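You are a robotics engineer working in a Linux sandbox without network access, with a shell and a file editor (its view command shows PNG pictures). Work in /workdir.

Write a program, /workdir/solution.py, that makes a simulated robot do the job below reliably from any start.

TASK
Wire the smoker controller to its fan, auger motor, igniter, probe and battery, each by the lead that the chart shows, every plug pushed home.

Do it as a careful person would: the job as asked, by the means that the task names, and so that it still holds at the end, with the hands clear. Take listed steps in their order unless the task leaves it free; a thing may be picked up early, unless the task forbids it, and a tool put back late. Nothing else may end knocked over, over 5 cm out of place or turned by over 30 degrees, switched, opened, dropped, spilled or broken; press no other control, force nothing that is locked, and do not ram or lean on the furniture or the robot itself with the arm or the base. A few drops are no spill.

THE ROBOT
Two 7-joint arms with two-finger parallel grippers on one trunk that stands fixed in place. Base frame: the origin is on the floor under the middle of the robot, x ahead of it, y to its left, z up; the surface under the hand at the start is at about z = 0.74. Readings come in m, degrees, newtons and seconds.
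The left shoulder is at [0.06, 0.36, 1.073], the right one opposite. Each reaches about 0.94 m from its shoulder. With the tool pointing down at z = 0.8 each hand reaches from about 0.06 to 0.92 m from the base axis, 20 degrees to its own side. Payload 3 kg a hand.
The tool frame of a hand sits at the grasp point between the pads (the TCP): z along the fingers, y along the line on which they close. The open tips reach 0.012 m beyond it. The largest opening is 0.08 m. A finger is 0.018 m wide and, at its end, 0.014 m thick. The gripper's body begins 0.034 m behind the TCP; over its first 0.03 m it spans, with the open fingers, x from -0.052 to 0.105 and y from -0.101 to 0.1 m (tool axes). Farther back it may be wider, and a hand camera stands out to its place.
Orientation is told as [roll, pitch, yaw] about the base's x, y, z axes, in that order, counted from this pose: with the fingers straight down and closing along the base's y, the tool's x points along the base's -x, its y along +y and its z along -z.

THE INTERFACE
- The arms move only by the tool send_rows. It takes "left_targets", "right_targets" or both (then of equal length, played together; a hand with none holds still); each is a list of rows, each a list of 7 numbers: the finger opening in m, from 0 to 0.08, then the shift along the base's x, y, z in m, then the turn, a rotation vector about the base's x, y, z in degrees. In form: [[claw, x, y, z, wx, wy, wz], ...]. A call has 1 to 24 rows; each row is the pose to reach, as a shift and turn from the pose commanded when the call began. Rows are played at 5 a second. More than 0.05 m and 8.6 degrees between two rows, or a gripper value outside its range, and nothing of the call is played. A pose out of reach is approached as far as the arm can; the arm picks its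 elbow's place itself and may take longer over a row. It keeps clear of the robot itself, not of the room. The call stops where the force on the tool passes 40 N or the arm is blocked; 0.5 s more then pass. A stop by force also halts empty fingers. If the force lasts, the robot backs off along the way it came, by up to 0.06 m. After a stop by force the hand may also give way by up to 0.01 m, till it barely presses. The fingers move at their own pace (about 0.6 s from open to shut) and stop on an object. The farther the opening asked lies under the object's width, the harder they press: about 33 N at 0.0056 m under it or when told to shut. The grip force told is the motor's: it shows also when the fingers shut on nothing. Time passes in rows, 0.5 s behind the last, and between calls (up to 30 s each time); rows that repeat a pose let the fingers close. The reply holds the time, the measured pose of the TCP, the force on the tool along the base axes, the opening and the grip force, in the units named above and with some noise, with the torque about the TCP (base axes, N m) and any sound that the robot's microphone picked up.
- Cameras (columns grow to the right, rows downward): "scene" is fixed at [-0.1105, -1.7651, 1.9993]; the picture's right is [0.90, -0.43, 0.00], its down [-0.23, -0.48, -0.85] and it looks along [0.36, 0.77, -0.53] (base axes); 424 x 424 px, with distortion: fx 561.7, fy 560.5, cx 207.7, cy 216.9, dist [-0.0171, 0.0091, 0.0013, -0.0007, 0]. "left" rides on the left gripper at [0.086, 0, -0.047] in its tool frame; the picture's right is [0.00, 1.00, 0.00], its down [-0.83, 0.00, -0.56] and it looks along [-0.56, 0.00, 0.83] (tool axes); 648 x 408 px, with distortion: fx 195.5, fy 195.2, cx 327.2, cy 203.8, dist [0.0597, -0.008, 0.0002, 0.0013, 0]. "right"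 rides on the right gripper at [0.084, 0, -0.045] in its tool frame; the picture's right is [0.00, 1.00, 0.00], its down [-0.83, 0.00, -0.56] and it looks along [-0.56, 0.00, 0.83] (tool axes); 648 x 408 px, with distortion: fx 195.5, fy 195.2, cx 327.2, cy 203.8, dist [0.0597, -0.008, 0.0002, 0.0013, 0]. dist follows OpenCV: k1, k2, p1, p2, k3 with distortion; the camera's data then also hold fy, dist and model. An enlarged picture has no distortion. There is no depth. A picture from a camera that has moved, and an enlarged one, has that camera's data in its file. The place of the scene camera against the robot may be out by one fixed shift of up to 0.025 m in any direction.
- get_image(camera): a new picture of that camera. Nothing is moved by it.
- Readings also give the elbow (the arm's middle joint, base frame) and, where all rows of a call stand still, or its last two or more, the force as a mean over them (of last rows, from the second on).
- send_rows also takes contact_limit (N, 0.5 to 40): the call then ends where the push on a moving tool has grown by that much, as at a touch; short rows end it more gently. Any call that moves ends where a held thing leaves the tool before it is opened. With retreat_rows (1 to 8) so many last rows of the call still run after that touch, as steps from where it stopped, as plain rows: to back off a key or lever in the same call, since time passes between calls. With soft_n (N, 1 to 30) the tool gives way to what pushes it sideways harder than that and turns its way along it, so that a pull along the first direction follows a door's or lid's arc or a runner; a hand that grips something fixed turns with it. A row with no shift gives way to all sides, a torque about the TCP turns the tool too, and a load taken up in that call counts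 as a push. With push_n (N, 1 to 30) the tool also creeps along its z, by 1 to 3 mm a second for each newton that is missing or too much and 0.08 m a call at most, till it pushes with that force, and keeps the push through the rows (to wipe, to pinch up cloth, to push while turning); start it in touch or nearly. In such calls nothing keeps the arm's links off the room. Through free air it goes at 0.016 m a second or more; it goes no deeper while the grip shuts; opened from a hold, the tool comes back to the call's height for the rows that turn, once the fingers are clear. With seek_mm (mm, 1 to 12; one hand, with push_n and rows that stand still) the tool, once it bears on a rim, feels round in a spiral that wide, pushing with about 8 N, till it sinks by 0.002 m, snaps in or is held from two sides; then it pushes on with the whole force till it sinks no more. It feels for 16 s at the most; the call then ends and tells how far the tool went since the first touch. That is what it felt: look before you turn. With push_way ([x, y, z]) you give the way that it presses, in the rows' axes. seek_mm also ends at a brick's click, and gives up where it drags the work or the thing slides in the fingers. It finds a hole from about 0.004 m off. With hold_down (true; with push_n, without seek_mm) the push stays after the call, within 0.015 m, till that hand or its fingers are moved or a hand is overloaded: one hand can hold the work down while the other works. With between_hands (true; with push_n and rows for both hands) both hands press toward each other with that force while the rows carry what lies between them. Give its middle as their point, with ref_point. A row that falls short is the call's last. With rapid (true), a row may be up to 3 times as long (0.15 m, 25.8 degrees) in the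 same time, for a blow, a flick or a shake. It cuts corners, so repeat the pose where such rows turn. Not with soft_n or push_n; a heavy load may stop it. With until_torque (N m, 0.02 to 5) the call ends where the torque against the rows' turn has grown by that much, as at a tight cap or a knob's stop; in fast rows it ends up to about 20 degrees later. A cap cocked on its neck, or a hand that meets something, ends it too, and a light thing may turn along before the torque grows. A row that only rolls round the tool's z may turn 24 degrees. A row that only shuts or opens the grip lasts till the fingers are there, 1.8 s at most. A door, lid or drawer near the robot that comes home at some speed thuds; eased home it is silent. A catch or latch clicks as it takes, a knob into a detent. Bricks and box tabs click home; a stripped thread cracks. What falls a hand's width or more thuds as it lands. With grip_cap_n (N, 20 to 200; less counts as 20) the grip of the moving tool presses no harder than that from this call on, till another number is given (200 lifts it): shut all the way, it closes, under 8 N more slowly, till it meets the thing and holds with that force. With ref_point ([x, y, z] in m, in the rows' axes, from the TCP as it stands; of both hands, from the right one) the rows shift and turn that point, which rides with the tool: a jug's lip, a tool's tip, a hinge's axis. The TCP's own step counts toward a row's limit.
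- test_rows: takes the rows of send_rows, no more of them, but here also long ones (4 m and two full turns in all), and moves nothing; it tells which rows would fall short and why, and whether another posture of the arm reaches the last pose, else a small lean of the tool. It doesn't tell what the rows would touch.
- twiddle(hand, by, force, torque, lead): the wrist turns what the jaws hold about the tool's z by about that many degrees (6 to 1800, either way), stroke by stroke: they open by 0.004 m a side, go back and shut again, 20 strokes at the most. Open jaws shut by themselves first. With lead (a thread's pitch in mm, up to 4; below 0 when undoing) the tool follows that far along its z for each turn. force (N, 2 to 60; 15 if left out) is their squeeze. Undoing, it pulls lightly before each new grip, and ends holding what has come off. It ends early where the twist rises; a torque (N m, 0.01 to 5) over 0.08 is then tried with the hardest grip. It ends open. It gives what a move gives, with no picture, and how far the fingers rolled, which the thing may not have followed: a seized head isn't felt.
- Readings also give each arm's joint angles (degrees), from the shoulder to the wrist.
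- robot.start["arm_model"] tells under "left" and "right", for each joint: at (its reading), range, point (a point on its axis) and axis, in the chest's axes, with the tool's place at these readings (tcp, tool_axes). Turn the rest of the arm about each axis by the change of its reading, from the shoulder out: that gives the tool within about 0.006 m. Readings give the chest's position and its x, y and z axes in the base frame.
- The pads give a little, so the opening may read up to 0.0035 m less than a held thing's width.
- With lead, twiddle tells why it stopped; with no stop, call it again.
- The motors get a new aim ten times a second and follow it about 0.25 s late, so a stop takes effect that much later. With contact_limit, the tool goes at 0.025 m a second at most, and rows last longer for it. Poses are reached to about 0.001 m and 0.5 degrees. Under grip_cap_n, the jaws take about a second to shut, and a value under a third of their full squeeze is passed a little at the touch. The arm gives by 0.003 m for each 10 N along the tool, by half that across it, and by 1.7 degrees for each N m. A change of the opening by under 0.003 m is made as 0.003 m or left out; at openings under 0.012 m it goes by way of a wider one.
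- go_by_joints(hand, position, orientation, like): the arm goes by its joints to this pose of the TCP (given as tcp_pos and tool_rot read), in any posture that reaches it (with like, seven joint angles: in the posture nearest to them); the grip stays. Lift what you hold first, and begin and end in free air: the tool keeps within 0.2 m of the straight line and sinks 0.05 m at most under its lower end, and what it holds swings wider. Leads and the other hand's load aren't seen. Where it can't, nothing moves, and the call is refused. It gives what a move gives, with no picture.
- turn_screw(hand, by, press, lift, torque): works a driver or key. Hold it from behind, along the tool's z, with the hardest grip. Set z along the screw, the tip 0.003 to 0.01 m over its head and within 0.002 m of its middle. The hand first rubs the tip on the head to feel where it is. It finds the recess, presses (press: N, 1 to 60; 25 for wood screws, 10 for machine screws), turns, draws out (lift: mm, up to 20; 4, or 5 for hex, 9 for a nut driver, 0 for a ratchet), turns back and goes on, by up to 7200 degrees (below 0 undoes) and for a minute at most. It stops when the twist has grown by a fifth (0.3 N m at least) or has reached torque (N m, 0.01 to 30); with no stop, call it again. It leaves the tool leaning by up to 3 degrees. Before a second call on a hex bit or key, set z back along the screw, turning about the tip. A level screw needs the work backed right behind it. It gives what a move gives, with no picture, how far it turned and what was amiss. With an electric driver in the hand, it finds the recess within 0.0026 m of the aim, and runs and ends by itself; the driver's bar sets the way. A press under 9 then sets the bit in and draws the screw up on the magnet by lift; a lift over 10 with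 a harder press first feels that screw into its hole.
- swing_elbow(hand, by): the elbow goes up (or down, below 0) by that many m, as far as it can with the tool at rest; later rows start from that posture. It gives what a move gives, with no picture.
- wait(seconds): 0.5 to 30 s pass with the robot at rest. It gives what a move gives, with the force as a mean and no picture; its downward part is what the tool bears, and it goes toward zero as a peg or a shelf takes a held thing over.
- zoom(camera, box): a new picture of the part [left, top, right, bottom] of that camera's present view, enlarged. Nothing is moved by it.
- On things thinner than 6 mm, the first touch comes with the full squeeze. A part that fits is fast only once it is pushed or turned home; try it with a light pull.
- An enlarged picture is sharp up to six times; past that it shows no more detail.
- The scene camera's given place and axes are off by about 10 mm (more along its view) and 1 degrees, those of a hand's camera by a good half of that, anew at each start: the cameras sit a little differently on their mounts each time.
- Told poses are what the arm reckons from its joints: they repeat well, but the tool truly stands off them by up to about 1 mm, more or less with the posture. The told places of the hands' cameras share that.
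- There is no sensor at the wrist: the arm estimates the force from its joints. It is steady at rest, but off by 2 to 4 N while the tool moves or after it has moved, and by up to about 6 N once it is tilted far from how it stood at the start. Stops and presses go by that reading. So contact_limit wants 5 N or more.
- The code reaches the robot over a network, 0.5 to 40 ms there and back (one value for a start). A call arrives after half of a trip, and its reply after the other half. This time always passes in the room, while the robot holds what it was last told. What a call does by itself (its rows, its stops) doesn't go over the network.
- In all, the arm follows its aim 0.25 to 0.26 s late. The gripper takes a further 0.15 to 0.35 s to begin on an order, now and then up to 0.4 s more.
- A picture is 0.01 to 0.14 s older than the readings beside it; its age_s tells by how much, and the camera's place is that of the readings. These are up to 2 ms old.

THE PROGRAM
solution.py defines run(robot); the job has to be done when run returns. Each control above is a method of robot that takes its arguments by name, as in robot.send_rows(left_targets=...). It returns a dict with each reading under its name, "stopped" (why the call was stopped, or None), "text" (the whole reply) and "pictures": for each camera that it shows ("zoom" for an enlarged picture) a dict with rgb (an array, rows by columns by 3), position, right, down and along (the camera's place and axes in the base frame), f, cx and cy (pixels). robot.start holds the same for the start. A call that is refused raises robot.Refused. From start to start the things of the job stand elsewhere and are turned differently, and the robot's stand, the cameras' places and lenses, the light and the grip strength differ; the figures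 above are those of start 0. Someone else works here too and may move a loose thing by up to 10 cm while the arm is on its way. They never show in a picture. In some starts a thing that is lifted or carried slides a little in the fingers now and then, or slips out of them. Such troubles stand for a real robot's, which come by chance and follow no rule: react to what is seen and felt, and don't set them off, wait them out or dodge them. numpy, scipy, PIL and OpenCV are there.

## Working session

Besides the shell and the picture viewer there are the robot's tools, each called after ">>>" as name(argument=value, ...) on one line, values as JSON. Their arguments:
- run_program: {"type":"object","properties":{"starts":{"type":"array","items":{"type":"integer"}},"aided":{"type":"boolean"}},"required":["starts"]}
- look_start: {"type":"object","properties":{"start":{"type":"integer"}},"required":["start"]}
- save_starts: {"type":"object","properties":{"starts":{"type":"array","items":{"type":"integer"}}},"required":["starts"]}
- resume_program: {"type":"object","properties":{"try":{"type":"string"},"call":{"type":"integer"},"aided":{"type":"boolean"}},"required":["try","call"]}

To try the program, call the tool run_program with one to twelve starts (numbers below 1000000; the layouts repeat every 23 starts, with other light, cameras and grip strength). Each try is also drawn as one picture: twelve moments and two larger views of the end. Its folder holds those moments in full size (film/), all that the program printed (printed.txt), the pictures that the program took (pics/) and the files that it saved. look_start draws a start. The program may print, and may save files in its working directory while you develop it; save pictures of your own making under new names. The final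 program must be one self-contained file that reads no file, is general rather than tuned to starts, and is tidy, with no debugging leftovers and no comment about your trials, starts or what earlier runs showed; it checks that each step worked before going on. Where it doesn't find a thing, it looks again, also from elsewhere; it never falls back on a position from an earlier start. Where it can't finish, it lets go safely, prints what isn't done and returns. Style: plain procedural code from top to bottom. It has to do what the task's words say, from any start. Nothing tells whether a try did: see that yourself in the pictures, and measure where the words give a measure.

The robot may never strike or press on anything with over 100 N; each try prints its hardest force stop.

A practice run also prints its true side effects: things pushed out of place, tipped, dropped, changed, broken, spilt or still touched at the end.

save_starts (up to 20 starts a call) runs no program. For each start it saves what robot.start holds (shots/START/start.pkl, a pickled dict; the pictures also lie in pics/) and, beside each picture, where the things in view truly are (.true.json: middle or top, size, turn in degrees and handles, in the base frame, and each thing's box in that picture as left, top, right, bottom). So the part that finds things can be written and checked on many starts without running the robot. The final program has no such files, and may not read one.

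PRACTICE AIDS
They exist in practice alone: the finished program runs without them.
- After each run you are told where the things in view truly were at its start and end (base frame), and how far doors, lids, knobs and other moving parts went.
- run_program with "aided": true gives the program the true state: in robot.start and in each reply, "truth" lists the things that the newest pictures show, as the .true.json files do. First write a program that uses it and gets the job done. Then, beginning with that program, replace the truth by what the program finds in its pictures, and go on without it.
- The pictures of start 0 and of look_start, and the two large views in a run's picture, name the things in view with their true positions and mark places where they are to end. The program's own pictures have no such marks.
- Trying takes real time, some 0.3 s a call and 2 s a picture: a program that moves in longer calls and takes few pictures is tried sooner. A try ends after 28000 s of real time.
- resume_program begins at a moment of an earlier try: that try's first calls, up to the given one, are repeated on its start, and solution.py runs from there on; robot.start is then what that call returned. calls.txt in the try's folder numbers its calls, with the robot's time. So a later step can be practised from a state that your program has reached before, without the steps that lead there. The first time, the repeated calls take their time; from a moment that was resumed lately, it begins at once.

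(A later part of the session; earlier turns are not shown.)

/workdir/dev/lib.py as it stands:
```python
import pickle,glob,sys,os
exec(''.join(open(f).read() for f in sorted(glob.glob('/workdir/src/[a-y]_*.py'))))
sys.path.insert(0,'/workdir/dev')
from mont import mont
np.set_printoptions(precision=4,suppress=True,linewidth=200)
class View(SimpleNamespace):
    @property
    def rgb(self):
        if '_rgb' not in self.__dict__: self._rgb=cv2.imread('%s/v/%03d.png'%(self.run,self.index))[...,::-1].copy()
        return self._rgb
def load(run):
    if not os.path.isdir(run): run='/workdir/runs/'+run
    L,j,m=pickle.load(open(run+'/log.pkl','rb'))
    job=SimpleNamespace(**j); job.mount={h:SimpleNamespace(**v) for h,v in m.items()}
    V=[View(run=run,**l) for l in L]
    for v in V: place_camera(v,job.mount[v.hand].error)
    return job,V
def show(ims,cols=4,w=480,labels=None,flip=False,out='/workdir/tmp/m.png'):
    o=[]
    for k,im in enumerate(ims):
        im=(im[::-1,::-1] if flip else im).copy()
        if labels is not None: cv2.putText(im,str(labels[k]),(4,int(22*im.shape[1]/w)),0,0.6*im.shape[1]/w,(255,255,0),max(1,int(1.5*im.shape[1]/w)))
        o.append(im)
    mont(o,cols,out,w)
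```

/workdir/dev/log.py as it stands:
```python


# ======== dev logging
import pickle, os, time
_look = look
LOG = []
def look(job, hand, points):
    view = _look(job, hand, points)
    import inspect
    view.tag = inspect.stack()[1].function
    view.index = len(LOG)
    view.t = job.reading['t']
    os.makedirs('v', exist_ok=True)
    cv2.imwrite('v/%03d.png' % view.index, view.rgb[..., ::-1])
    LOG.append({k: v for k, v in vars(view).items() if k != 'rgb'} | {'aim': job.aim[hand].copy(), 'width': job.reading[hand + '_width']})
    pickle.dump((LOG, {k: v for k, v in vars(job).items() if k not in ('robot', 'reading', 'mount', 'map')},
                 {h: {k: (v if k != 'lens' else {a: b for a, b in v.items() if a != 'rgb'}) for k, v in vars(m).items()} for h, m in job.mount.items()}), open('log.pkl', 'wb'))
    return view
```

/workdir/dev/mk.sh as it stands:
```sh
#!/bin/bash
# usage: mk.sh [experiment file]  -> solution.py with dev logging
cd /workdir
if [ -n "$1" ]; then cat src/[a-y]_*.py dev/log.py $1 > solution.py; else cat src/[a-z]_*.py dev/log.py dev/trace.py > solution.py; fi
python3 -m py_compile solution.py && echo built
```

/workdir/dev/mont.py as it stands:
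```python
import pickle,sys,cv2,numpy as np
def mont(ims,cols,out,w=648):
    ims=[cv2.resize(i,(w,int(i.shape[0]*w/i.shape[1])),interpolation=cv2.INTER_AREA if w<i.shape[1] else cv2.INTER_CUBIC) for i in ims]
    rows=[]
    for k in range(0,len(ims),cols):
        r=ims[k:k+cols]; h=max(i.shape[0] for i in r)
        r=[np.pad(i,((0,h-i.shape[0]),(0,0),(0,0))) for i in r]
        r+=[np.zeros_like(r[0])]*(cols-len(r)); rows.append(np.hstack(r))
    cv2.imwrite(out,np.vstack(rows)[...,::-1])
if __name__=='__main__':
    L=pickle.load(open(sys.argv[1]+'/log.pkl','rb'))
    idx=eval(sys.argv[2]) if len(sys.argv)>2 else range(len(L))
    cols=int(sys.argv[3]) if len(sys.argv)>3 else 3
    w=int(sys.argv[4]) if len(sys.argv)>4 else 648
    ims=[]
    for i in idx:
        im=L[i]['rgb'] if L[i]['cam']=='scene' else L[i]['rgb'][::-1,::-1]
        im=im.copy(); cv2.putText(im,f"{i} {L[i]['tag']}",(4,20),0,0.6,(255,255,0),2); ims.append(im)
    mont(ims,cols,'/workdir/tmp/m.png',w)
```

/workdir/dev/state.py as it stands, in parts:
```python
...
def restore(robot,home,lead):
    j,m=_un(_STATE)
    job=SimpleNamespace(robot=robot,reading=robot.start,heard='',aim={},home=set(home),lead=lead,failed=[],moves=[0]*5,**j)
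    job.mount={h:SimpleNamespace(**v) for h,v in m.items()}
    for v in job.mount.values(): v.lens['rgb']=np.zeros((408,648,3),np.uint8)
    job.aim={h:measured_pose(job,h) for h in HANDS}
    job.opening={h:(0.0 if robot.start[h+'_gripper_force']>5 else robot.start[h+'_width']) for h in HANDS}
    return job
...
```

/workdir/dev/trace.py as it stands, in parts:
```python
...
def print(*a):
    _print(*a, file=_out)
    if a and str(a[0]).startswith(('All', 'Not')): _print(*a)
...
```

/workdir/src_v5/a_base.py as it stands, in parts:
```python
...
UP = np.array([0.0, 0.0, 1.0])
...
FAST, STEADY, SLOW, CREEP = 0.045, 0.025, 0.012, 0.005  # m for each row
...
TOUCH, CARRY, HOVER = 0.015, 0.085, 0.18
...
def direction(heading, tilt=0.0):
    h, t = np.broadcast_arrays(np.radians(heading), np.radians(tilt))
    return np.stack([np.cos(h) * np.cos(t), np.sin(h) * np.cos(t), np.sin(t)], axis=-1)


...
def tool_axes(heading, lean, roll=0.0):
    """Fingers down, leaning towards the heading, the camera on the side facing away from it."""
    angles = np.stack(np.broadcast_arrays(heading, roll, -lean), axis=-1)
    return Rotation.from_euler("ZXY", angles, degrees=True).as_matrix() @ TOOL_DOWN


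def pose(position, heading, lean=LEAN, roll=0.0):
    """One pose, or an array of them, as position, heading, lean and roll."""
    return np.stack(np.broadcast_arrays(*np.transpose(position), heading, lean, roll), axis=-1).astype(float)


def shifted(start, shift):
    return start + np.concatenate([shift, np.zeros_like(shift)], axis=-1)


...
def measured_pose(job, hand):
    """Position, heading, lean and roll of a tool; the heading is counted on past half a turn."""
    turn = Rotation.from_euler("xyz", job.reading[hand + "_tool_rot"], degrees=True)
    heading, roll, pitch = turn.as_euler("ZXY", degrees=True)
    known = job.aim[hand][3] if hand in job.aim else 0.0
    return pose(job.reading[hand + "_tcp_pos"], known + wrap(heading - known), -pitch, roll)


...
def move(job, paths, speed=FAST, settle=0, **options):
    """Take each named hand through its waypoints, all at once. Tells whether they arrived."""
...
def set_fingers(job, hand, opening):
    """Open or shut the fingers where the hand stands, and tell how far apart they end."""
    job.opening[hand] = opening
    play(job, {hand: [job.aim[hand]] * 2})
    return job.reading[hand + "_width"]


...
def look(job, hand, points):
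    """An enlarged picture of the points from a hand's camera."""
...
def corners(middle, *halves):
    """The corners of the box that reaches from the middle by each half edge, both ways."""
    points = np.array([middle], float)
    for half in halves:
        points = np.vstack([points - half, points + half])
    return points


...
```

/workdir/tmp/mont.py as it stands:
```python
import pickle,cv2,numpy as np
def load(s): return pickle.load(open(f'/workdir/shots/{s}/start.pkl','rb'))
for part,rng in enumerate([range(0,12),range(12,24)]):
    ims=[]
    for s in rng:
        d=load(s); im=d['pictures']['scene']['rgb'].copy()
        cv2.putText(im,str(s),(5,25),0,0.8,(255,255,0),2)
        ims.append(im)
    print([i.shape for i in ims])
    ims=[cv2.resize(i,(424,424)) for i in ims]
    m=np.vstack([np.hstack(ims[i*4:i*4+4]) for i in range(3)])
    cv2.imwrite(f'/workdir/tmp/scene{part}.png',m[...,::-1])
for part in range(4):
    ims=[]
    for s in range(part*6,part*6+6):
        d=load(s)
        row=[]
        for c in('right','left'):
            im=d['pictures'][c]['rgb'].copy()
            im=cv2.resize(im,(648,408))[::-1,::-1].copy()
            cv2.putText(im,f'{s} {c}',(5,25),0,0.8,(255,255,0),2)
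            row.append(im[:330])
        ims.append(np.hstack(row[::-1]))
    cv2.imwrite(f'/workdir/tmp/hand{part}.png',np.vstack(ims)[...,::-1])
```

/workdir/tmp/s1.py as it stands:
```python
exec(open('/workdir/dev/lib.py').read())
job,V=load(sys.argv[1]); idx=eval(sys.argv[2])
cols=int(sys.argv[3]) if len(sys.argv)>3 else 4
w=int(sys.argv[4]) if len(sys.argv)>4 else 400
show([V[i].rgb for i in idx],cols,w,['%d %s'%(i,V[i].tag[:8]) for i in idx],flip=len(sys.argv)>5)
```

```bash
cd /workdir && python3 dev/state.py 021_start149 > tmp/st149.py && cat > tmp/x30_body.py <<'EOF'
def fingers(job, hand):
    now = measured_pose(job, hand); T = tool_axes(*now[3:])
    return look(job, hand, corners(now[:3] - T[:, 2] * 0.005, T[:, 1] * 0.05, T[:, 2] * 0.035))
def run(robot):
    job = restore(robot, [], 0); hand = 'left'
    print(job.aim, job.opening)
    fingers(job, hand)
    set_fingers(job, hand, 0.032); fingers(job, hand)
    start = job.aim[hand]
    for h in (0.012, 0.025, 0.05, 0.1, 0.16):
        move(job, {hand: [shifted(start, UP * h + direction(-90) * SLANT * min(h, 0.05))]}, STEADY); fingers(job, hand)
    look(job, hand, corners(start[:3] - UP * 0.015, job.left * 0.25, job.inward * 0.15))
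EOF
(cat tmp/st149.py; echo "SLANT=0.0"; cat tmp/x30_body.py) > tmp/x30.py && dev/mk.sh tmp/x30.py
```

```text
built
```

>>> resume_program(try="021_start149", call=89)

```text
start 149: the program ran to its end; ended at 131 s after 14 calls; force stops 0; side effects: rig orange lead is still touched; picture: runs/022_start149/film.png
truly, at the start (base frame, m): orange lead middle [0.622, -0.075, 0.742]; orange plug middle [0.586, -0.189, 0.746], turned 69.0 degrees; orange plug middle [0.63, -0.194, 0.746], turned 166.0 degrees; red lead middle [0.691, 0.173, 0.742]; red plug middle [0.63, 0.276, 0.746], turned -169.0 degrees; red plug middle [0.673, 0.292, 0.746], turned 34.0 degrees; purple lead middle [0.709, -0.297, 0.742]; purple plug middle [0.71, -0.416, 0.746], turned 87.0 degrees; purple plug middle [0.753, -0.408, 0.746], turned -176.0 degrees; green lead middle [0.624, 0.252, 0.744]; green plug middle [0.607, 0.379, 0.746], turned 3.0 degrees; green plug middle [0.657, 0.357, 0.746], turned 2.0 degrees; white lead middle [0.749, -0.1, 0.742]; white plug middle [0.703, 0.006, 0.746], turned 40.0 degrees; white plug middle [0.744, 0.022, 0.746], turned 34.0 degrees
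truly, at the end (base frame, m): orange lead middle [0.623, 0.495, 0.854]; orange plug middle [0.584, 0.444, 0.758], turned -96.0 degrees; orange plug middle [0.665, 0.431, 0.759], turned -114.0 degrees; red lead middle [0.703, -0.456, 0.745]; red plug middle [0.68, -0.339, 0.747], turned 177.0 degrees; red plug middle [0.729, -0.338, 0.747], turned 163.0 degrees; purple lead middle [0.709, -0.297, 0.742]; purple plug middle [0.71, -0.416, 0.746], turned 30.0 degrees; purple plug middle [0.753, -0.408, 0.746], turned -176.0 degrees; green lead middle [0.635, -0.38, 0.743]; green plug middle [0.615, -0.255, 0.747], turned 3.0 degrees; green plug middle [0.652, -0.273, 0.747], turned 11.0 degrees; white lead middle [0.749, -0.1, 0.742]; white plug middle [0.703, 0.006, 0.746], turned 40.0 degrees; white plug middle [0.744, 0.022, 0.746], turned 34.0 degrees
{'left': array([ 0.618     ,  0.4767    ,  0.7596    , -3.95900766, 24.20003263,
        0.091212  ]), 'right': array([ 6.29400000e-01, -5.79500000e-01,  1.01000000e+00,  1.00000000e-01,
        6.21202086e-18, -1.00000000e-01])} {'left': 0.0, 'right': 0.0318}
```

```bash
cd /workdir && python3 tmp/s1.py 022_start149 "[0,1,2,3,4,5,6,7]" 4 400
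```

```text
(no output)
```

View /workdir/tmp/m.png

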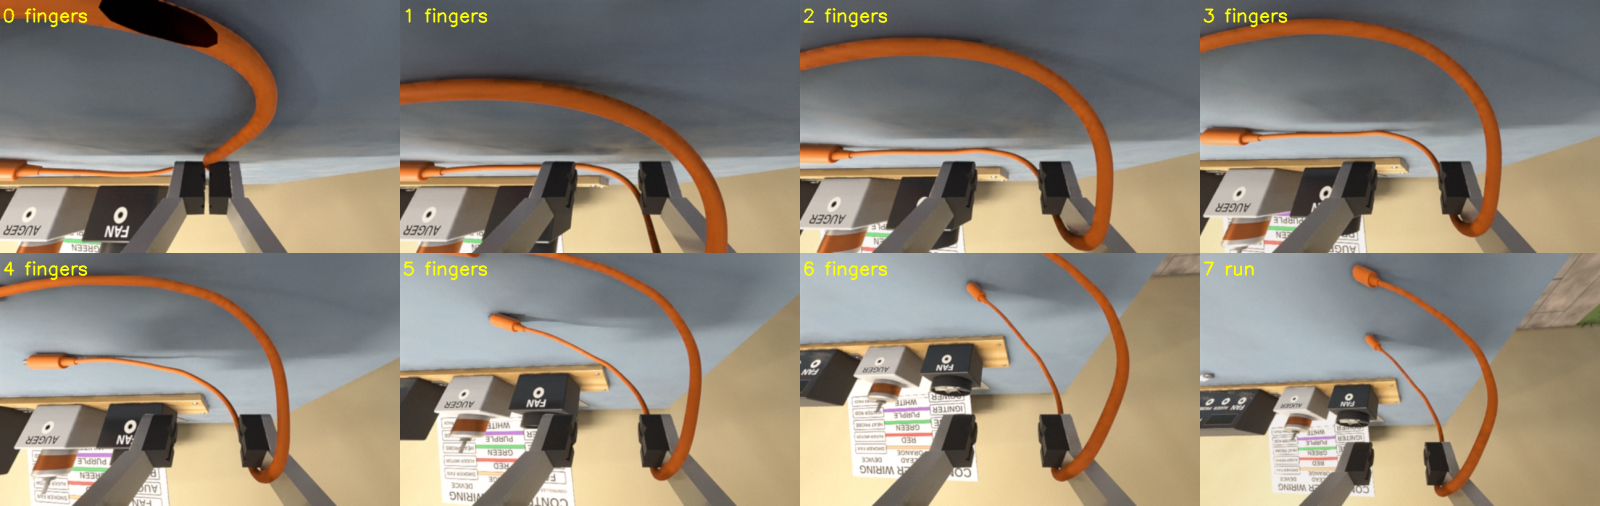

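```bash
cd /workdir && cat dev/land.py; python3 dev/land.py 021 v | head -130
```

```text
# land.py PREFIX : where plugs land relative to the planned line
import sys,re,glob,numpy as np
rows=[]
for f in sorted(glob.glob('/workdir/runs/%s_*/trace.txt'%sys.argv[1])):
    L=open(f).read().splitlines(); cur=None; seen={}
    for l in L:
        if l.startswith(' take') and 'cable' in l:
            w=l.split(); m=re.search(r'\(([\d.]+) ([+-][\d.]+) h(-?\d+)\)',l); cur=[w[2],float(w[5][2:]),float(m.group(3)),w[3][0]]
        elif l.startswith('   place') and cur:
            m=re.search(r'\(([\d.]+) ([+-][\d.]+) h(-?\d+)\) hand (-?\d+)',l); cur+=list(map(float,m.groups()))
        elif '-> None' in l or 'failed' in l: cur=None
        elif l.startswith('SURVEY') and cur:
            P=np.array([list(map(float,m)) for m in re.findall(cur[0][0]+r'\(([\d.]+) ([+-][\d.]+) h(-?\d+)\)',l)])
            k=seen[cur[0]]=seen.get(cur[0],0)+1
            o,a,h,hh=cur[4:8]; hang=0.45-cur[1]
            if k<=3:
              if len(P)==2:
                exp=o-0.21*np.cos(np.radians(h))
                rows.append((f.split('/')[3][4:],cur[0][0],k,cur[1],cur[2],hh,h,(P[:,0].mean()-exp)*1000,np.linalg.norm(P[0,:2]-P[1,:2])*1000,(P[:,0].max()-exp)*1000))
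              else: rows.append((f.split('/')[3][4:],cur[0][0],k,cur[1],cur[2],hh,h,np.nan,np.nan,np.nan))
            cur=None
R=np.array([r[2:] for r in rows])
if len(sys.argv)>2:
    for r in rows: print(r[0],r[1],' '.join('%.2f'%v if abs(v)<1 else '%.0f'%v for v in r[2:]))
for name,m in (('centre',R[:,1]>=0.215),('off',R[:,1]<0.215)):
    x=R[m]; print(name,len(x),'unseen',np.isnan(x[:,5]).sum(),'shift',np.nanpercentile(x[:,5],[0,5,25,50,75,95,100]).round(),'gap',np.nanpercentile(x[:,6],[0,5,25,50,75,95,100]).round(),'outer',np.nanpercentile(x[:,7],[50,75,95,100]).round())
start140 p 1 0.23 22 16 -75 3 76 39
start140 r 1 0.23 12 10 105 -2 42 18
start140 g 1 0.23 -179 -33 -120 -3 50 16
start140 o 1 0.22 -14 -164 90 -13 25 0.00
start140 o 2 0.23 -5 -1 90 5 42 26
start140 r 2 0.23 22 5 90 -14 45 8
start140 p 2 0.23 19 3 -90 -8 64 24
start140 g 2 0.23 -44 -14 -90 17 42 37
start140 g 3 0.20 96 -71 90 16 22 27
start142 w 1 0.21 -11 -24 90 27 41 46
start142 g 1 0.23 5 -16 90 4 52 30
start142 r 1 0.20 -46 -53 90 15 30 28
start142 o 1 0.22 2 5 -90 9 57 37
start142 r 2 0.23 29 14 90 8 41 27
start142 g 2 0.22 -19 -18 90 20 28 34
start142 p 1 0.23 29 33 -90 10 54 37
start142 g 3 0.23 -6 -12 90 2 49 26
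start142 w 2 0.22 21 10 90 -5 50 20
start143 r 1 0.23 3 1 90 -2 40 18
start143 w 1 0.23 -4 1 90 2 39 22
start143 g 1 0.23 14 -4 90 10 23 21
start143 o 1 0.17 -58 -82 -90 -8 26 4
start143 o 2 0.19 -77 -77 -90 -8 28 4
start143 o 3 0.19 69 53 -90 13 50 36
start143 r 2 0.23 -4 -4 90 3 26 15
start143 r 3 0.21 -10 -10 90 -7 33 4
start143 p 1 0.23 -0.00 15 -90 24 49 48
start143 g 2 0.17 -8 -54 90 9 36 23
start143 g 3 0.21 -2 -12 90 3 54 30
start145 p 1 0.22 -23 -19 -90 -20 62 11
start145 g 1 0.23 5 -0.00 90 -0.50 49 24
start145 r 1 0.23 -171 -38 -120 3 36 18
start145 p 2 0.22 22 24 -75 2 72 34
start145 o 1 0.22 10 -154 90 -26 26 -13
start145 o 2 0.23 5 14 90 -15 41 5
start145 r 2 0.22 87 -50 90 14 45 35
start145 w 1 0.23 -28 -25 75 1 54 27
start145 p 3 0.23 28 11 -90 -17 72 19
start145 g 2 0.22 0.00 0.00 90 -4 50 21
start145 w 2 0.21 103 -53 -90 nan nan nan
start145 w 3 0.23 194 2 90 -0.50 43 21
start146 r 1 0.22 7 5 90 4 43 25
start146 g 1 0.23 2 -41 60 8 72 39
start146 g 2 0.22 9 -121 -60 28 43 47
start146 o 1 0.23 -18 -175 90 -3 48 21
start146 w 1 0.23 -4 -13 90 -1 58 28
start146 r 2 0.22 13 11 90 -11 34 5
start146 r 3 0.23 2 8 90 9 36 25
start146 p 1 0.23 -10 -4 -90 -13 42 8
start146 g 3 0.23 26 5 -90 -15 33 2
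start149 g 1 0.23 -29 -19 90 -3 42 15
start149 r 1 0.23 17 -4 90 1 48 25
start149 o 1 0.23 -10 -3 -90 -84 109 -33
start149 o 2 0.18 49 37 -90 -87 81 -78
start149 o 3 0.04 37 1 -90 19 339 36
start149 r 2 0.23 -8 -8 90 9 58 37
start149 w 1 0.21 -5 -19 105 1 54 26
start149 p 1 0.23 13 2 -90 38 37 56
start149 w 2 0.19 -12 46 90 -30 40 -16
start149 w 3 0.22 73 -10 -90 -2 61 8
start150 g 1 0.23 24 -35 60 6 43 25
start150 r 1 0.23 -38 -43 60 4 36 20
start150 o 1 0.22 -11 -13 -90 6 46 29
start150 r 2 0.22 -37 -7 90 20 43 41
start150 g 2 0.23 -26 1 90 -3 45 20
start150 w 1 0.18 -24 -70 75 30 48 53
start150 p 1 0.20 9 46 -90 9 47 32
start150 p 2 0.22 81 148 90 27 23 37
start150 p 3 0.22 -2 -13 90 25 35 41
start150 w 2 0.21 97 -57 -90 -35 30 -23
start150 w 3 0.23 203 7 90 -6 42 14
start152 g 1 0.22 25 31 90 nan nan nan
start152 r 1 0.23 3 -8 90 9 53 33
start152 w 1 0.21 -5 -29 90 22 51 47
start152 p 1 0.22 -36 6 -60 2 104 43
start152 o 1 0.22 -13 -158 90 -27 23 -16
start152 o 2 0.23 4 14 90 -2 47 21
start152 r 2 0.22 12 7 90 -2 53 24
start152 p 2 0.22 46 7 -90 3 65 35
start152 g 2 0.22 -8 0.00 90 7 64 39
start155 p 1 0.22 -10 -10 -90 -21 63 8
start155 r 1 0.22 36 34 90 -17 24 -5
start155 g 1 0.21 2 -57 60 32 22 42
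start155 g 2 0.23 -8 -142 -60 12 59 38
start155 w 1 0.18 -75 -76 75 22 38 40
start155 o 1 0.23 10 13 -90 6 46 29
start155 r 2 0.23 -7 4 90 8 51 33
start155 w 2 0.23 27 26 90 -15 60 14
start155 p 2 0.22 -17 -18 -90 -14 84 28
start155 w 3 0.23 15 19 90 -22 45 -2
start155 g 3 0.23 24 -2 -90 -3 42 15
start156 r 1 0.23 -0.00 -16 75 7 42 27
start156 g 1 0.22 -13 -15 105 8 145 78
start156 o 1 0.22 21 19 -90 nan nan nan
start156 o 2 0.16 -42 -91 -90 0.00 30 10
start156 o 3 0.19 63 61 -90 8 46 8
start156 g 2 0.20 -54 -59 90 nan nan nan
start156 w 1 0.16 -48 -44 90 11 74 41
start156 w 2 0.19 -23 -28 90 21 89 63
start156 w 3 0.23 17 2 90 4 51 29
start156 r 2 0.23 -55 -31 90 25 59 54
start156 g 3 0.23 18 5 90 -4 39 15
start156 p 1 0.22 -8 -7 -90 7 47 30
start157 r 1 0.23 12 -5 90 1 54 28
start157 w 1 0.21 3 -21 90 12 63 43
start157 g 1 0.23 -20 -24 90 9 60 38
start157 o 1 0.23 -24 0.00 -90 -4 23 8
start157 o 2 0.22 15 10 -90 23 33 39
start157 r 2 0.22 -2 -4 90 8 53 34
start157 g 2 0.22 -11 -14 90 3 47 25
start157 p 1 0.23 40 18 -90 34 90 79
start157 g 3 0.22 -30 -27 90 4 33 19
start157 w 2 0.22 -19 -20 90 12 66 44
start158 p 1 0.21 -32 -18 -90 nan nan nan
start158 r 1 0.19 -112 -96 90 -9 26 2
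start158 w 1 0.22 -9 -14 90 22 82 63
start158 g 1 0.20 -13 -62 60 28 45 50
start158 o 1 0.23 -12 11 -90 14 28 28
start158 g 2 0.19 -87 -66 75 29 45 50
start158 r 2 0.22 12 9 90 -26 24 -16
start158 r 3 0.23 24 29 90 nan nan nan
start158 p 2 0.22 33 18 -90 18 25 30
start158 g 3 0.22 -24 -16 90 -5 69 27
centre 93 unseen 3 shift [-84. -22.  -4.   3.   9.  25.  38.] gap [ 23.  24.  39.  47.  58.  83. 145.] outer [26. 35. 51. 79.]
off 30 unseen 3 shift [-87. -33.  -3.  11.  22.  30.  32.] gap [ 22.  23.  30.  45.  52.  87. 339.] outer [30. 43. 52. 63.]
```

```bash
cd /workdir && cat > dev/slack.py <<'EOF'
# slack.py PREFIX : distance of the plugs from the laid pinch, along the planned line
import sys,re,glob,numpy as np
rows=[]
for f in sorted(glob.glob('/workdir/runs/%s_*/trace.txt'%sys.argv[1])):
    L=open(f).read().splitlines(); cur=None
    for l in L:
        if l.startswith(' take') and 'cable' in l:
            w=l.split(); m=re.search(r'\(([\d.]+) ([+-][\d.]+) h(-?\d+)\)',l); cur=[w[2],float(w[5][2:]),float(m.group(2)),w[3][0]]
        elif l.startswith('   place') and cur:
            m=re.search(r'\(([\d.]+) ([+-][\d.]+) h(-?\d+)\) hand (-?\d+)',l); cur+=list(map(float,m.groups()))
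        elif '-> None' in l or 'failed' in l: cur=None
        elif l.startswith('SURVEY') and cur:
            P=np.array([list(map(float,m)) for m in re.findall(cur[0][0]+r'\(([\d.]+) ([+-][\d.]+) h(-?\d+)\)',l)])
            o,a,h,hh=cur[4:8]
            if len(P)==2 and cur[1]>=0.215:
                d=-(P[:,0]-o)*np.cos(np.radians(h))+(P[:,1]-a)*np.sin(np.radians(h))
                travel=(a+0.225*np.sin(np.radians(h))-cur[2])*-np.sign(np.sin(np.radians(h)))
                rows.append((travel,d.min(),d.max(),np.linalg.norm(P[0,:2]-P[1,:2]),f.split('/')[3][4:],cur[0][0],l.split()[1]))
            cur=None
rows.sort()
R=np.array([r[:4] for r in rows])
print('min',np.percentile(R[:,1]*1000,[0,5,10,25,50,75,95,100]).round(),'max',np.percentile(R[:,2]*1000,[0,5,10,25,50,75,95,100]).round())
for lo,hi in((-9,-0.3),(-0.3,-0.1),(-0.1,0.1),(0.1,0.3),(0.3,9)):
    m=(R[:,0]>=lo)&(R[:,0]<hi); print(lo,hi,m.sum(),np.round(np.sort(R[m,1])*1000).astype(int).tolist(),'gap %.0f'%np.median(R[m,3]*1000) if m.any() else '')
EOF
python3 dev/slack.py 021
```

```text
min [151. 182. 186. 190. 197. 201. 205. 213.] max [191. 194. 196. 200. 203. 206. 211. 248.]
-9 -0.3 25 [169, 182, 182, 188, 188, 191, 191, 192, 193, 193, 194, 196, 196, 197, 197, 199, 200, 201, 202, 202, 202, 205, 205, 207, 211] gap 50
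-0.3 -0.1 19 [178, 184, 186, 188, 188, 189, 191, 194, 194, 196, 196, 198, 198, 199, 200, 202, 202, 203, 203] gap 42
-0.1 0.1 12 [151, 190, 190, 190, 194, 194, 194, 199, 201, 202, 202, 205] gap 48
0.1 0.3 18 [185, 187, 189, 189, 190, 191, 194, 195, 195, 200, 201, 201, 201, 201, 202, 202, 203, 213] gap 51
0.3 9 19 [178, 186, 187, 187, 191, 196, 197, 197, 200, 200, 201, 201, 201, 201, 202, 202, 202, 203, 204] gap 43
```

```bash
cd /workdir && cat > tmp/x31_body.py <<'EOF'
def fingers(job, hand):
    now = measured_pose(job, hand); T = tool_axes(*now[3:])
    return look(job, hand, corners(now[:3] - T[:, 2] * 0.005, T[:, 1] * 0.05, T[:, 2] * 0.035))
def other(job, place):
    return look(job, 'right', corners(place + direction(-90) * 0.1, job.left * 0.16, job.inward * 0.1, UP * 0.04))
def run(robot):
    job = restore(robot, [], 0); hand = 'left'
    start = job.aim[hand].copy()
    move(job, {'right': [pose([0.60, 0.10, 0.93], 20, -5, 25)]}, settle=1)
    other(job, start[:3])
    for d in (0.02, 0.04):
        move(job, {hand: [shifted(start, direction(90) * d)]}, SLOW); fingers(job, hand); other(job, start[:3])
    start = job.aim[hand]
    set_fingers(job, hand, 0.032); fingers(job, hand); other(job, start[:3])
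    for h in (0.025, 0.16):
        move(job, {hand: [shifted(start, UP * h)]}, STEADY); fingers(job, hand); other(job, start[:3])
EOF
(cat tmp/st149.py; cat tmp/x31_body.py) > tmp/x31.py && dev/mk.sh tmp/x31.py
```

```text
built
```

>>> resume_program(try="021_start149", call=89)

```text
start 149: the program ran to its end; ended at 135 s after 17 calls; force stops 0; side effects: none; picture: runs/023_start149/film.png
truly, at the start (base frame, m): orange lead middle [0.622, -0.075, 0.742]; orange plug middle [0.586, -0.189, 0.746], turned 69.0 degrees; orange plug middle [0.63, -0.194, 0.746], turned 166.0 degrees; red lead middle [0.691, 0.173, 0.742]; red plug middle [0.63, 0.276, 0.746], turned -169.0 degrees; red plug middle [0.673, 0.292, 0.746], turned 34.0 degrees; purple lead middle [0.709, -0.297, 0.742]; purple plug middle [0.71, -0.416, 0.746], turned 87.0 degrees; purple plug middle [0.753, -0.408, 0.746], turned -176.0 degrees; green lead middle [0.624, 0.252, 0.744]; green plug middle [0.607, 0.379, 0.746], turned 3.0 degrees; green plug middle [0.657, 0.357, 0.746], turned 2.0 degrees; white lead middle [0.749, -0.1, 0.742]; white plug middle [0.703, 0.006, 0.746], turned 40.0 degrees; white plug middle [0.744, 0.022, 0.746], turned 34.0 degrees
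truly, at the end (base frame, m): orange lead middle [0.614, 0.449, 0.751]; orange plug middle [0.59, 0.354, 0.747], turned 26.0 degrees; orange plug middle [0.642, 0.334, 0.747], turned 161.0 degrees; red lead middle [0.703, -0.456, 0.745]; red plug middle [0.68, -0.339, 0.747], turned 177.0 degrees; red plug middle [0.729, -0.338, 0.747], turned 163.0 degrees; purple lead middle [0.709, -0.297, 0.742]; purple plug middle [0.71, -0.416, 0.746], turned 30.0 degrees; purple plug middle [0.753, -0.408, 0.746], turned -176.0 degrees; green lead middle [0.635, -0.38, 0.743]; green plug middle [0.615, -0.255, 0.747], turned 3.0 degrees; green plug middle [0.652, -0.273, 0.747], turned 11.0 degrees; white lead middle [0.749, -0.1, 0.742]; white plug middle [0.703, 0.006, 0.746], turned 40.0 degrees; white plug middle [0.744, 0.022, 0.746], turned 34.0 degrees
```

```bash
cd /workdir && python3 tmp/s1.py 023_start149 "range(11)" 4 400
```

```text
(no output)
```

View /workdir/tmp/m.png

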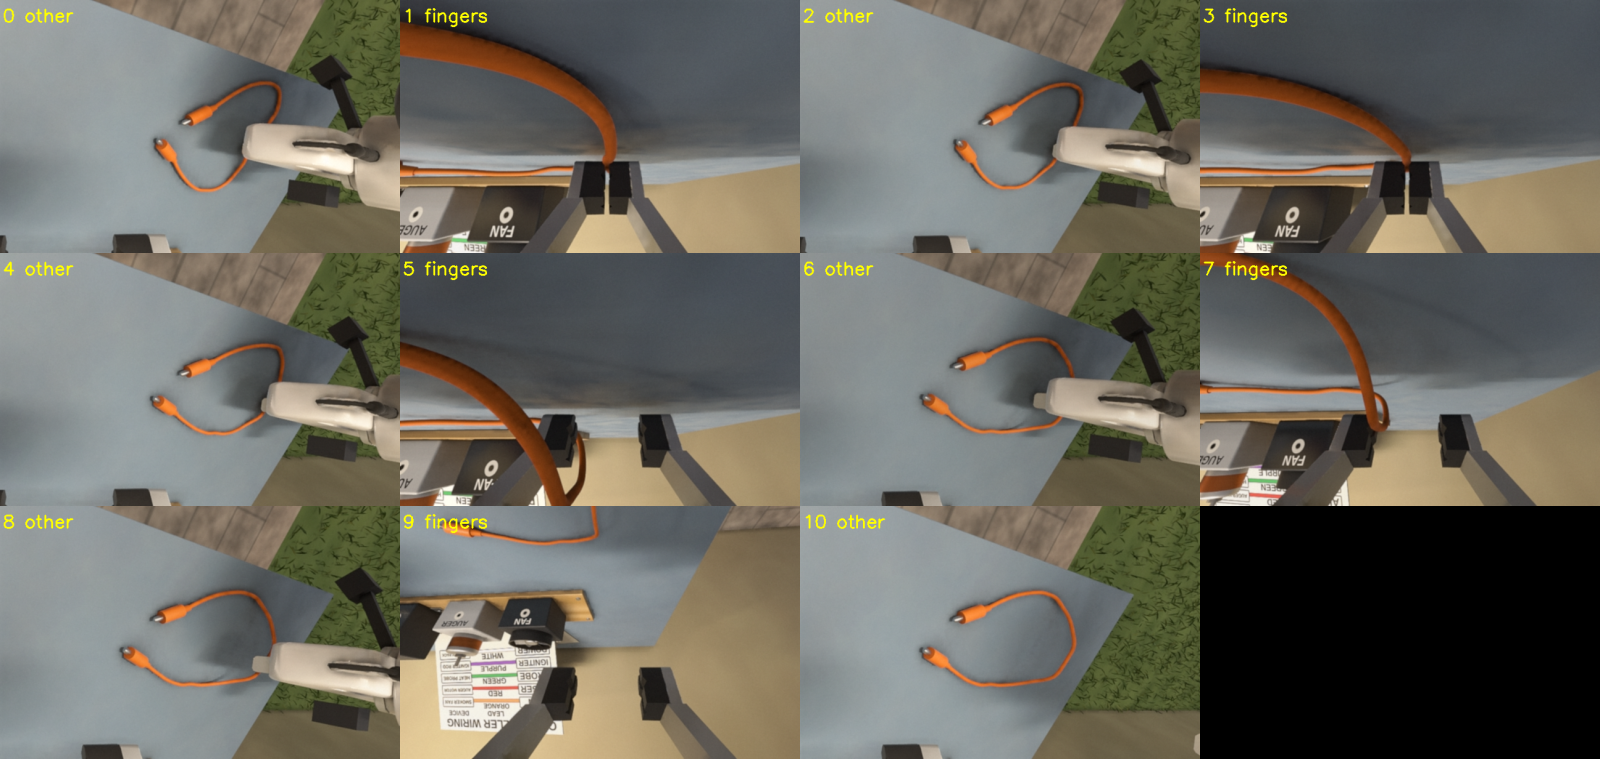

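```bash
cd /workdir && cat > tmp/x32_body.py <<'EOF'
def fingers(job, hand):
    now = measured_pose(job, hand); T = tool_axes(*now[3:])
    return look(job, hand, corners(now[:3] - T[:, 2] * 0.005, T[:, 1] * 0.05, T[:, 2] * 0.035))
def other(job, place):
    return look(job, 'right', corners(place + direction(-90) * 0.1 + UP * 0.1, job.left * 0.16, job.inward * 0.1, UP * 0.14))
def run(robot):
    job = restore(robot, [], 0); hand = 'left'
    print(job.aim)
    goal = pose([0.618, 0.4767, 0.7556], -4.0)
    p = robot.zoom(camera='scene', box=[200, 60, 330, 190])['pictures']['zoom']['rgb']; cv2.imwrite('a.png', np.asarray(p)[..., ::-1])
    look(job, hand, corners(job.aim[hand][:3] - UP * 0.12, job.left * 0.15, UP * 0.14))
    legs = 0.225 * direction(-90)
    descent = [at_height(job, shifted(goal, legs * along), TOUCH + 0.225 * up) for along, up in PATH]
    move(job, {hand: descent}, STEADY)
    move(job, {hand: [shifted(goal, UP * 0.004)]}, CREEP)
    fingers(job, hand)
    set_fingers(job, hand, 0.032); fingers(job, hand)
    move(job, {hand: [shifted(goal, UP * 0.025), shifted(goal, UP * 0.17)]}, STEADY); fingers(job, hand)
    look(job, hand, corners(goal[:3] - UP * 0.015, job.left * 0.25, job.inward * 0.15))
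def at_height(job, start, height):
    return shifted(start, UP * (job.table + height - start[2]))
EOF
(cat tmp/st149.py; echo "PATH=((0.92, 0.95), (0.55, 0.68), (0.2, 0.32), (0.0, 0.1))"; cat tmp/x32_body.py) > tmp/x32.py && dev/mk.sh tmp/x32.py
```

```text
built
```

>>> resume_program(try="021_start149", call=87)

```text
start 149: the program ran to its end; ended at 129 s after 10 calls; force stops 0; side effects: none; picture: runs/024_start149/film.png
truly, at the start (base frame, m): orange lead middle [0.622, -0.075, 0.742]; orange plug middle [0.586, -0.189, 0.746], turned 69.0 degrees; orange plug middle [0.63, -0.194, 0.746], turned 166.0 degrees; red lead middle [0.691, 0.173, 0.742]; red plug middle [0.63, 0.276, 0.746], turned -169.0 degrees; red plug middle [0.673, 0.292, 0.746], turned 34.0 degrees; purple lead middle [0.709, -0.297, 0.742]; purple plug middle [0.71, -0.416, 0.746], turned 87.0 degrees; purple plug middle [0.753, -0.408, 0.746], turned -176.0 degrees; green lead middle [0.624, 0.252, 0.744]; green plug middle [0.607, 0.379, 0.746], turned 3.0 degrees; green plug middle [0.657, 0.357, 0.746], turned 2.0 degrees; white lead middle [0.749, -0.1, 0.742]; white plug middle [0.703, 0.006, 0.746], turned 40.0 degrees; white plug middle [0.744, 0.022, 0.746], turned 34.0 degrees
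truly, at the end (base frame, m): orange lead middle [0.614, 0.39, 0.743]; orange plug middle [0.591, 0.275, 0.747], turned 175.0 degrees; orange plug middle [0.643, 0.27, 0.747], turned 57.0 degrees; red lead middle [0.703, -0.456, 0.745]; red plug middle [0.68, -0.339, 0.747], turned 177.0 degrees; red plug middle [0.729, -0.338, 0.747], turned 163.0 degrees; purple lead middle [0.709, -0.297, 0.742]; purple plug middle [0.71, -0.416, 0.746], turned 30.0 degrees; purple plug middle [0.753, -0.408, 0.746], turned -176.0 degrees; green lead middle [0.635, -0.38, 0.743]; green plug middle [0.615, -0.255, 0.747], turned 3.0 degrees; green plug middle [0.652, -0.273, 0.747], turned 11.0 degrees; white lead middle [0.749, -0.1, 0.742]; white plug middle [0.703, 0.006, 0.746], turned 40.0 degrees; white plug middle [0.744, 0.022, 0.746], turned 34.0 degrees
{'left': array([ 0.6178    ,  0.2516    ,  1.0105    , -3.91897141, 23.9001293 ,
        0.18285073]), 'right': array([ 6.29500000e-01, -5.79300000e-01,  1.01010000e+00,  1.00000000e-01,
        6.21202086e-18, -1.00000000e-01])}
```

```bash
cd /workdir && python3 tmp/s1.py 024_start149 "range(5)" 3 520
```

```text
(no output)
```

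View /workdir/tmp/m.png

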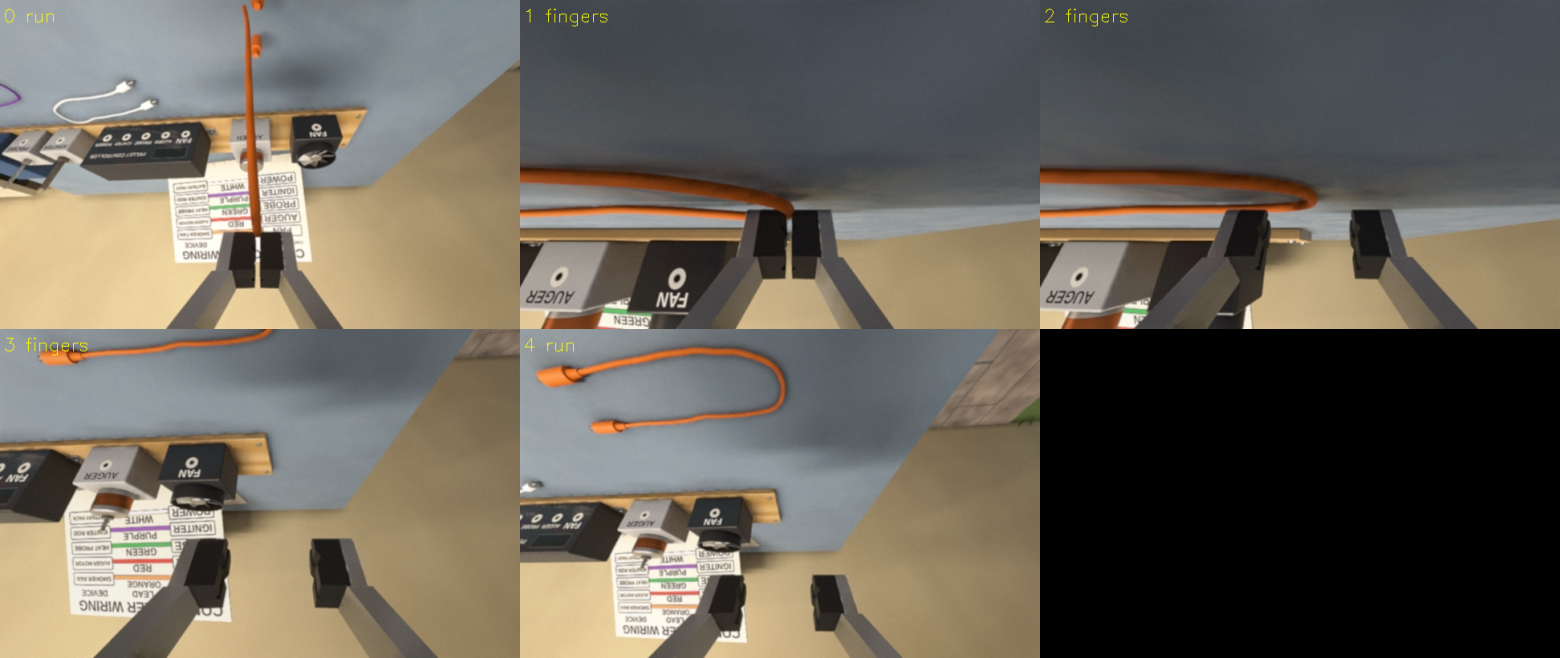

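```bash
cd /workdir && cat >> dev/slack.py <<'EOF'
d=(R[:,1]+R[:,2])/2
for lo,hi in((0,0.19),(0.19,0.196),(0.196,0.2),(0.2,0.203),(0.203,0.3)):
    m=(d>=lo)&(d<hi); print('dist',lo,hi,np.round(np.sort(R[m,3])*1000).astype(int).tolist())
EOF
python3 dev/slack.py 021 | tail -5; for s in 142 143 145 146 152 157 158; do echo "== $s"; python3 dev/brief.py 021_start$s | cut -c1-230 | grep -v -E "^[0-9]+ #[0-9]+ .: (d[0-9.inf]+ )?\| (wire . . body c0\.[0-9]+ ->[0-9] v[0-9]+ s\([^)]*\)( [0-9]+s)? SNAP|(make|adva) . . s=0\.2[0-9] c[01]\.[0-9]+( w=0.00[12][0-9] z=[-0-9.]+)?)$"; done
```

```text
dist 0 0.19 [35, 42, 45, 61, 84]
dist 0.19 0.196 [23, 23, 25, 26, 26, 31, 33, 37, 42, 43, 45, 59, 60, 63, 66, 72, 72, 82, 104, 145]
dist 0.196 0.2 [24, 28, 39, 41, 42, 43, 45, 47, 49, 50, 50, 51, 58, 59, 61, 62, 64, 65, 69, 76, 90]
dist 0.2 0.203 [23, 23, 28, 33, 34, 36, 36, 39, 41, 42, 42, 43, 43, 45, 46, 47, 47, 49, 49, 50, 52, 53, 53, 53, 58, 60]
dist 0.203 0.3 [24, 25, 33, 36, 40, 42, 42, 42, 43, 46, 47, 48, 48, 51, 54, 54, 54, 57, 64, 72, 109]
== 142

0 #41 o: | make r R s=0.23 c0.86 w=0.0000 z=3.6 -> None
1 #53 o: | make r R s=0.22 c0.93 w=0.0000 z=2.8 -> None
6 #137 o: d0.00 | wire o L body c0.00 ->5 v65 s(-1.1 1.1 -1.3) 18s r(0.8 0.9 -4.2) SNAP
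7 #158 o: d0.00 | wire o L body c0.00 w=0.0114 z=2.5 ->0 v71 move failed carry {'left': array([ 2., -1., 4., -0., 1., 0.])}
18 #356 g: d0.00 | wire g R body c0.00 ->2 v136 s(1.7 -0.1 2.7) 8s r(3.9 -0.2 0.8) SNAP
21 #412 w: d0.15 | wire w R body c0.15 ->4 v154 s(5.9 0.3 1.5) SNAP CHECK [0, 1, 2, 3, 4, 5, 6, 7, 8, 9] t701 All five leads are plugged in at both ends.
== 143

3 #95 o: d12.28 | adva o L s=0.17 c1.33
4 #113 o: dinf | adva o L s=0.19 c0.80
5 #131 o: dinf | adva o L s=0.19 c0.42
9 #203 r: d1.72 | adva r R s=0.21 c1.12 w=0.0033 z=-0.2
10 #221 r: d2.80 | adva r R s=0.19 c1.06
16 #329 g: dinf | adva g R s=0.17 c3.27
21 #419 w: d0.01 | wire w R body c0.01 ->4 v157 s(3.1 -0.1 2.5) SNAP CHECK [0, 1, 2, 3, 4, 5, 6, 7, 8, 9] t731 All five leads are plugged in at both ends.
== 145

8 #186 r: d6.57 | adva r L s=0.23 c0.86 -> None
9 #195 r: d6.57 | adva r L s=0.22 c1.01 -> None
10 #204 r: d6.57 | adva r L s=0.22 c0.89 -> None
21 #393 w: dinf | adva w L s=0.21 c2.42
24 #449 w: d0.18 | wire w R body c0.18 ->4 v172 s(6.6 -0.8 0.9) SNAP CHECK [0, 1, 2, 3, 4, 5, 6, 7, 8, 9] t768 All five leads are plugged in at both ends.
== 146

1 #61 o: | make g L s=0.23 c2.73
2 #79 o: | make g L s=0.23 c2.11 !!#84 40N w=0.0043 z=0.3 -> None
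20 #401 w: d0.03 | wire w R body c0.03 ->4 v150 s(3.8 -0.8 1.1) 8s SNAP CHECK [0, 1, 2, 3, 4, 5, 6, 7, 8, 9] t691 All five leads are plugged in at both ends.
== 152

1 #59 o: | make r R s=0.23 c1.15 w=0.0020 z=0.6 Ul
2 #79 o: | make w R s=0.21 c2.59
6 #151 o: d0.06 | wire o L body c0.06 ->0 v67 s(1.0 0.1 -1.4) 19s r(2.6 0.1 -4.6) r(5.4 -0.4 0.7) SNAP
9 #210 r: d0.40 | wire r R body c0.40 ->1 v85 s(1.6 0.8 0.9) r(2.7 0.6 -0.2) r(7.4 0.6 5.8) SNAP
13 #286 p: d0.00 | wire p R body c0.00 ->7 v109 s(1.8 0.2 0.9) 19s r(3.5 0.3 -0.8) r(7.6 1.2 3.4) SNAP
14 #308 g: | make w R s=0.22 c1.16 move failed hover_over {'right': array([ 1., -4., 4., -0., 0., 0.]), '
19 #399 w: d0.68 | wire w R body c0.68 ->4 v145 s(3.4 1.6 2.7) SNAP CHECK [0, 1, 2, 3, 4, 5, 6, 7, 8, 9] t726 All five leads are plugged in at both ends.
== 157

8 #185 r: d0.47 | wire r L body c0.47 ->1 v79 s(3.7 -0.8 0.8) SNAP Ur
15 #313 g: d0.07 | wire g R body c0.07 w=0.0112 z=1.7 ->8 v121 s(2.4 0.1 3.0) SNAP
19 #385 w: d0.19 | wire w R body c0.19 ->4 v145 s(4.7 0.4 1.2) SNAP CHECK [0, 1, 2, 3, 4, 5, 6, 7, 8, 9] t665 All five leads are plugged in at both ends.
== 158

1 #59 o: | make r L s=0.19 c1.14 w=0.0017 z=-0.8
3 #95 o: | make g L s=0.20 c3.41
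5 #131 o: d0.45 | wire o L body c0.45 ->5 v61 s(-2.2 -2.0 1.7) 10s r(-0.9 -1.4 -1.7) SNAP
7 #169 r: | make g L s=0.19 c1.88
11 #241 r: d1.67 | wire r L body c1.67 ->1 v97 s(1.5 -0.7 0.5) SNAP
15 #313 p: d0.10 | wire p L body c0.10 ->7 v121 s(3.9 -0.8 0.4) SNAP Ul
16 #333 g: dinf | adva g L s=0.22 c2.10
17 #351 g: d1.10 | wire g R body c1.10 ->8 v133 s(-1.6 -1.4 2.2) r(1.4 -1.1 -2.8) SNAP
20 #407 w: d0.39 | wire w R body c0.39 ->4 v151 s(4.3 -0.6 1.7) SNAP CHECK [0, 1, 2, 3, 4, 5, 6, 7, 8, 9] t730 All five leads are plugged in at both ends.
```

```bash
cd /workdir && grep -v "^SURVEY" runs/021_start142/trace.txt | sed -n 1,12p | cut -c1-220; echo; grep -A12 "SURVEY #158" runs/021_start142/trace.txt | cut -c1-200; echo; grep -A6 "SURVEY #77" runs/021_start155/trace.txt | cut -c1-200; echo;  grep -A18 "SURVEY #186" runs/021_start145/trace.txt | cut -c1-140; python3 - <<'EOF'
exec(open('/workdir/dev/lib.py').read())
ims=[];lab=[]
for run,idx in (('021_start142',[30,35,40]),('021_start155',[42]),('021_start145',[78,83,88,93])):
    job,V=load(run)
    for i in idx: ims.append(V[i].rgb); lab.append('%s %d %s'%(run[-3:],i,V[i].tag[:6]))
show(ims,4,400,lab)
EOF
```

```text
   UNWIND l [-31, 48, 54, 79, -31, 91, 24] -> [7, 35, -1, 80, 3, 86, 4] dt 3.0 [-0.     0.     0.    -0.016 -0.2   -0.188]
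 take make_room red right cable s=0.23 o=0.020 (0.082 +0.063 h33) cost 0.86 #41 v30
   place (0.068 -0.520 h90) hand 11
   shut w=0.0000 z=3.6 F [-2.8 -1.8 10.3] open 0.020 q [18, 66, 29, 72, -67, 40, 77]
   -> None
 take make_room red right cable s=0.22 o=0.020 (0.098 +0.046 h4) cost 0.93 #53 v35
   place (0.068 -0.520 h90) hand -11
   shut w=0.0000 z=2.8 F [-0.8  1.5  8.9] open 0.020 q [16, 66, 28, 74, -66, 36, 73]
   -> None
 take make_room white right cable s=0.21 o=0.020 (0.038 -0.154 h-11) cost 1.31 #65 v40
   place (0.068 -0.541 h90) hand -24
   shut w=0.0018 z=-0.7 F [-1.6 -1.2  3.5] open 0.020 q [1, 57, 23, 88, -67, 30, 79]

SURVEY #158 v66 t243 lead orange home [5] o(0.211 +0.256 h-89) r(0.175 -0.339 h107) r(0.202 -0.353 h98) p(0.122 -0.394 h-80) p(0.168 -0.407 h-89) g(0.046 -0.037 h90) g(0.098 -0.039 h91) w(0.114 -0.355
   direct 0.00
 take wire orange left body (0.211 +0.267 h-89) cost 0.00 #158 v70
   shut w=0.0114 z=2.5 F [ 1.1 -0.1  4.9] open 0.022 q [3, 32, -1, 126, 53, 32, -135]
   plug_in socket 0 #164 v71
   move failed carry {'left': array([ 2., -1.,  4., -0.,  1.,  0.])}
SURVEY #175 v71 t271 lead orange home [5] o(0.192 +0.257 h-89) r(0.175 -0.339 h106) r(0.202 -0.353 h98) p(0.122 -0.394 h-80) p(0.168 -0.407 h-88) g(0.098 -0.040 h91) g(0.046 -0.038 h90) w(0.114 -0.355
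   direct 0.00
 take wire orange left body (0.193 +0.268 h-89) cost 0.00 #175 v75
   shut w=0.0117 z=0.0 F [ 1.8 -2.2  6.7] open 0.022 q [4, 34, -3, 123, 52, 33, -133]
   plug_in socket 0 #181 v76
   ring [0.  1.1 1.8] bias [ 0.   0.4 -2. ]
   push seek 4.0 0.7 -1.2 lean 22 dt 4 snap F-1

SURVEY #77 v38 t99 lead orange home [] o(0.102 -0.275 h-81) o(0.204 -0.267 h-99) r(0.039 -0.343 h86) r(0.063 -0.346 h77) p(0.166 -0.489 h-56) p(0.107 -0.465 h-60) g(0.084 +0.381 h111) g(0.043 +0.398 h
 take make_room orange left cable s=0.22 o=0.020 (0.152 -0.068 h1) cost 0.54 #77 v42
   place (0.173 +0.476 h-90) hand 12
   shut w=0.0000 z=3.3 F [ 1.6  0.3 10.5] open 0.020 q [40, 44, -17, 115, -31, 1, 62]
   -> None
SURVEY #89 v43 t118 lead orange home [] o(0.101 -0.281 h-83) o(0.207 -0.284 h-109) r(0.038 -0.344 h86) r(0.063 -0.346 h77) p(0.166 -0.489 h-56) p(0.108 -0.465 h-60) g(0.084 +0.381 h111) g(0.043 +0.398
 take make_room green left cable s=0.21 o=0.020 (0.036 +0.190 h2) cost 4.32 #89 v47

SURVEY #186 v74 t295 lead red home [0, 5] r(0.162 +0.395 h-126) r(0.191 +0.415 h-119) p(0.108 -0.506 h-80) p(0.043 -0.476 h-86) g(0.134 -0.3
   direct 6.57
 take advance red left cable s=0.23 o=0.020 (0.063 +0.589 h-42) cost 0.86 #186 v78
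   place (0.173 +0.316 h-90) hand -10
   -> None
SURVEY #195 v79 t306 lead red home [0, 5] r(0.162 +0.395 h-127) r(0.191 +0.415 h-119) p(0.108 -0.507 h-81) p(0.043 -0.476 h-86) g(0.134 -0.3
   direct 6.57
 take advance red left cable s=0.22 o=0.020 (0.054 +0.572 h-80) cost 1.01 #195 v83
   place (0.173 +0.315 h-90) hand -41
   -> None
SURVEY #204 v84 t318 lead red home [0, 5] r(0.162 +0.395 h-127) r(0.191 +0.415 h-119) p(0.108 -0.507 h-81) p(0.043 -0.475 h-86) g(0.134 -0.3
   direct 6.57
 take advance red left cable s=0.22 o=0.020 (0.093 +0.589 h-137) cost 0.89 #204 v88
   place (0.176 +0.314 h-90) hand -118
   -> None
SURVEY #213 v89 t332 lead red home [0, 5] r(0.162 +0.395 h-127) r(0.191 +0.415 h-119) p(0.107 -0.507 h-80) p(0.043 -0.476 h-86) g(0.134 -0.3
   direct 6.57
 take advance red left cable s=0.22 o=0.020 (0.054 +0.568 h87) cost 1.46 #213 v93
   place (0.189 -0.086 h90) hand -50
```

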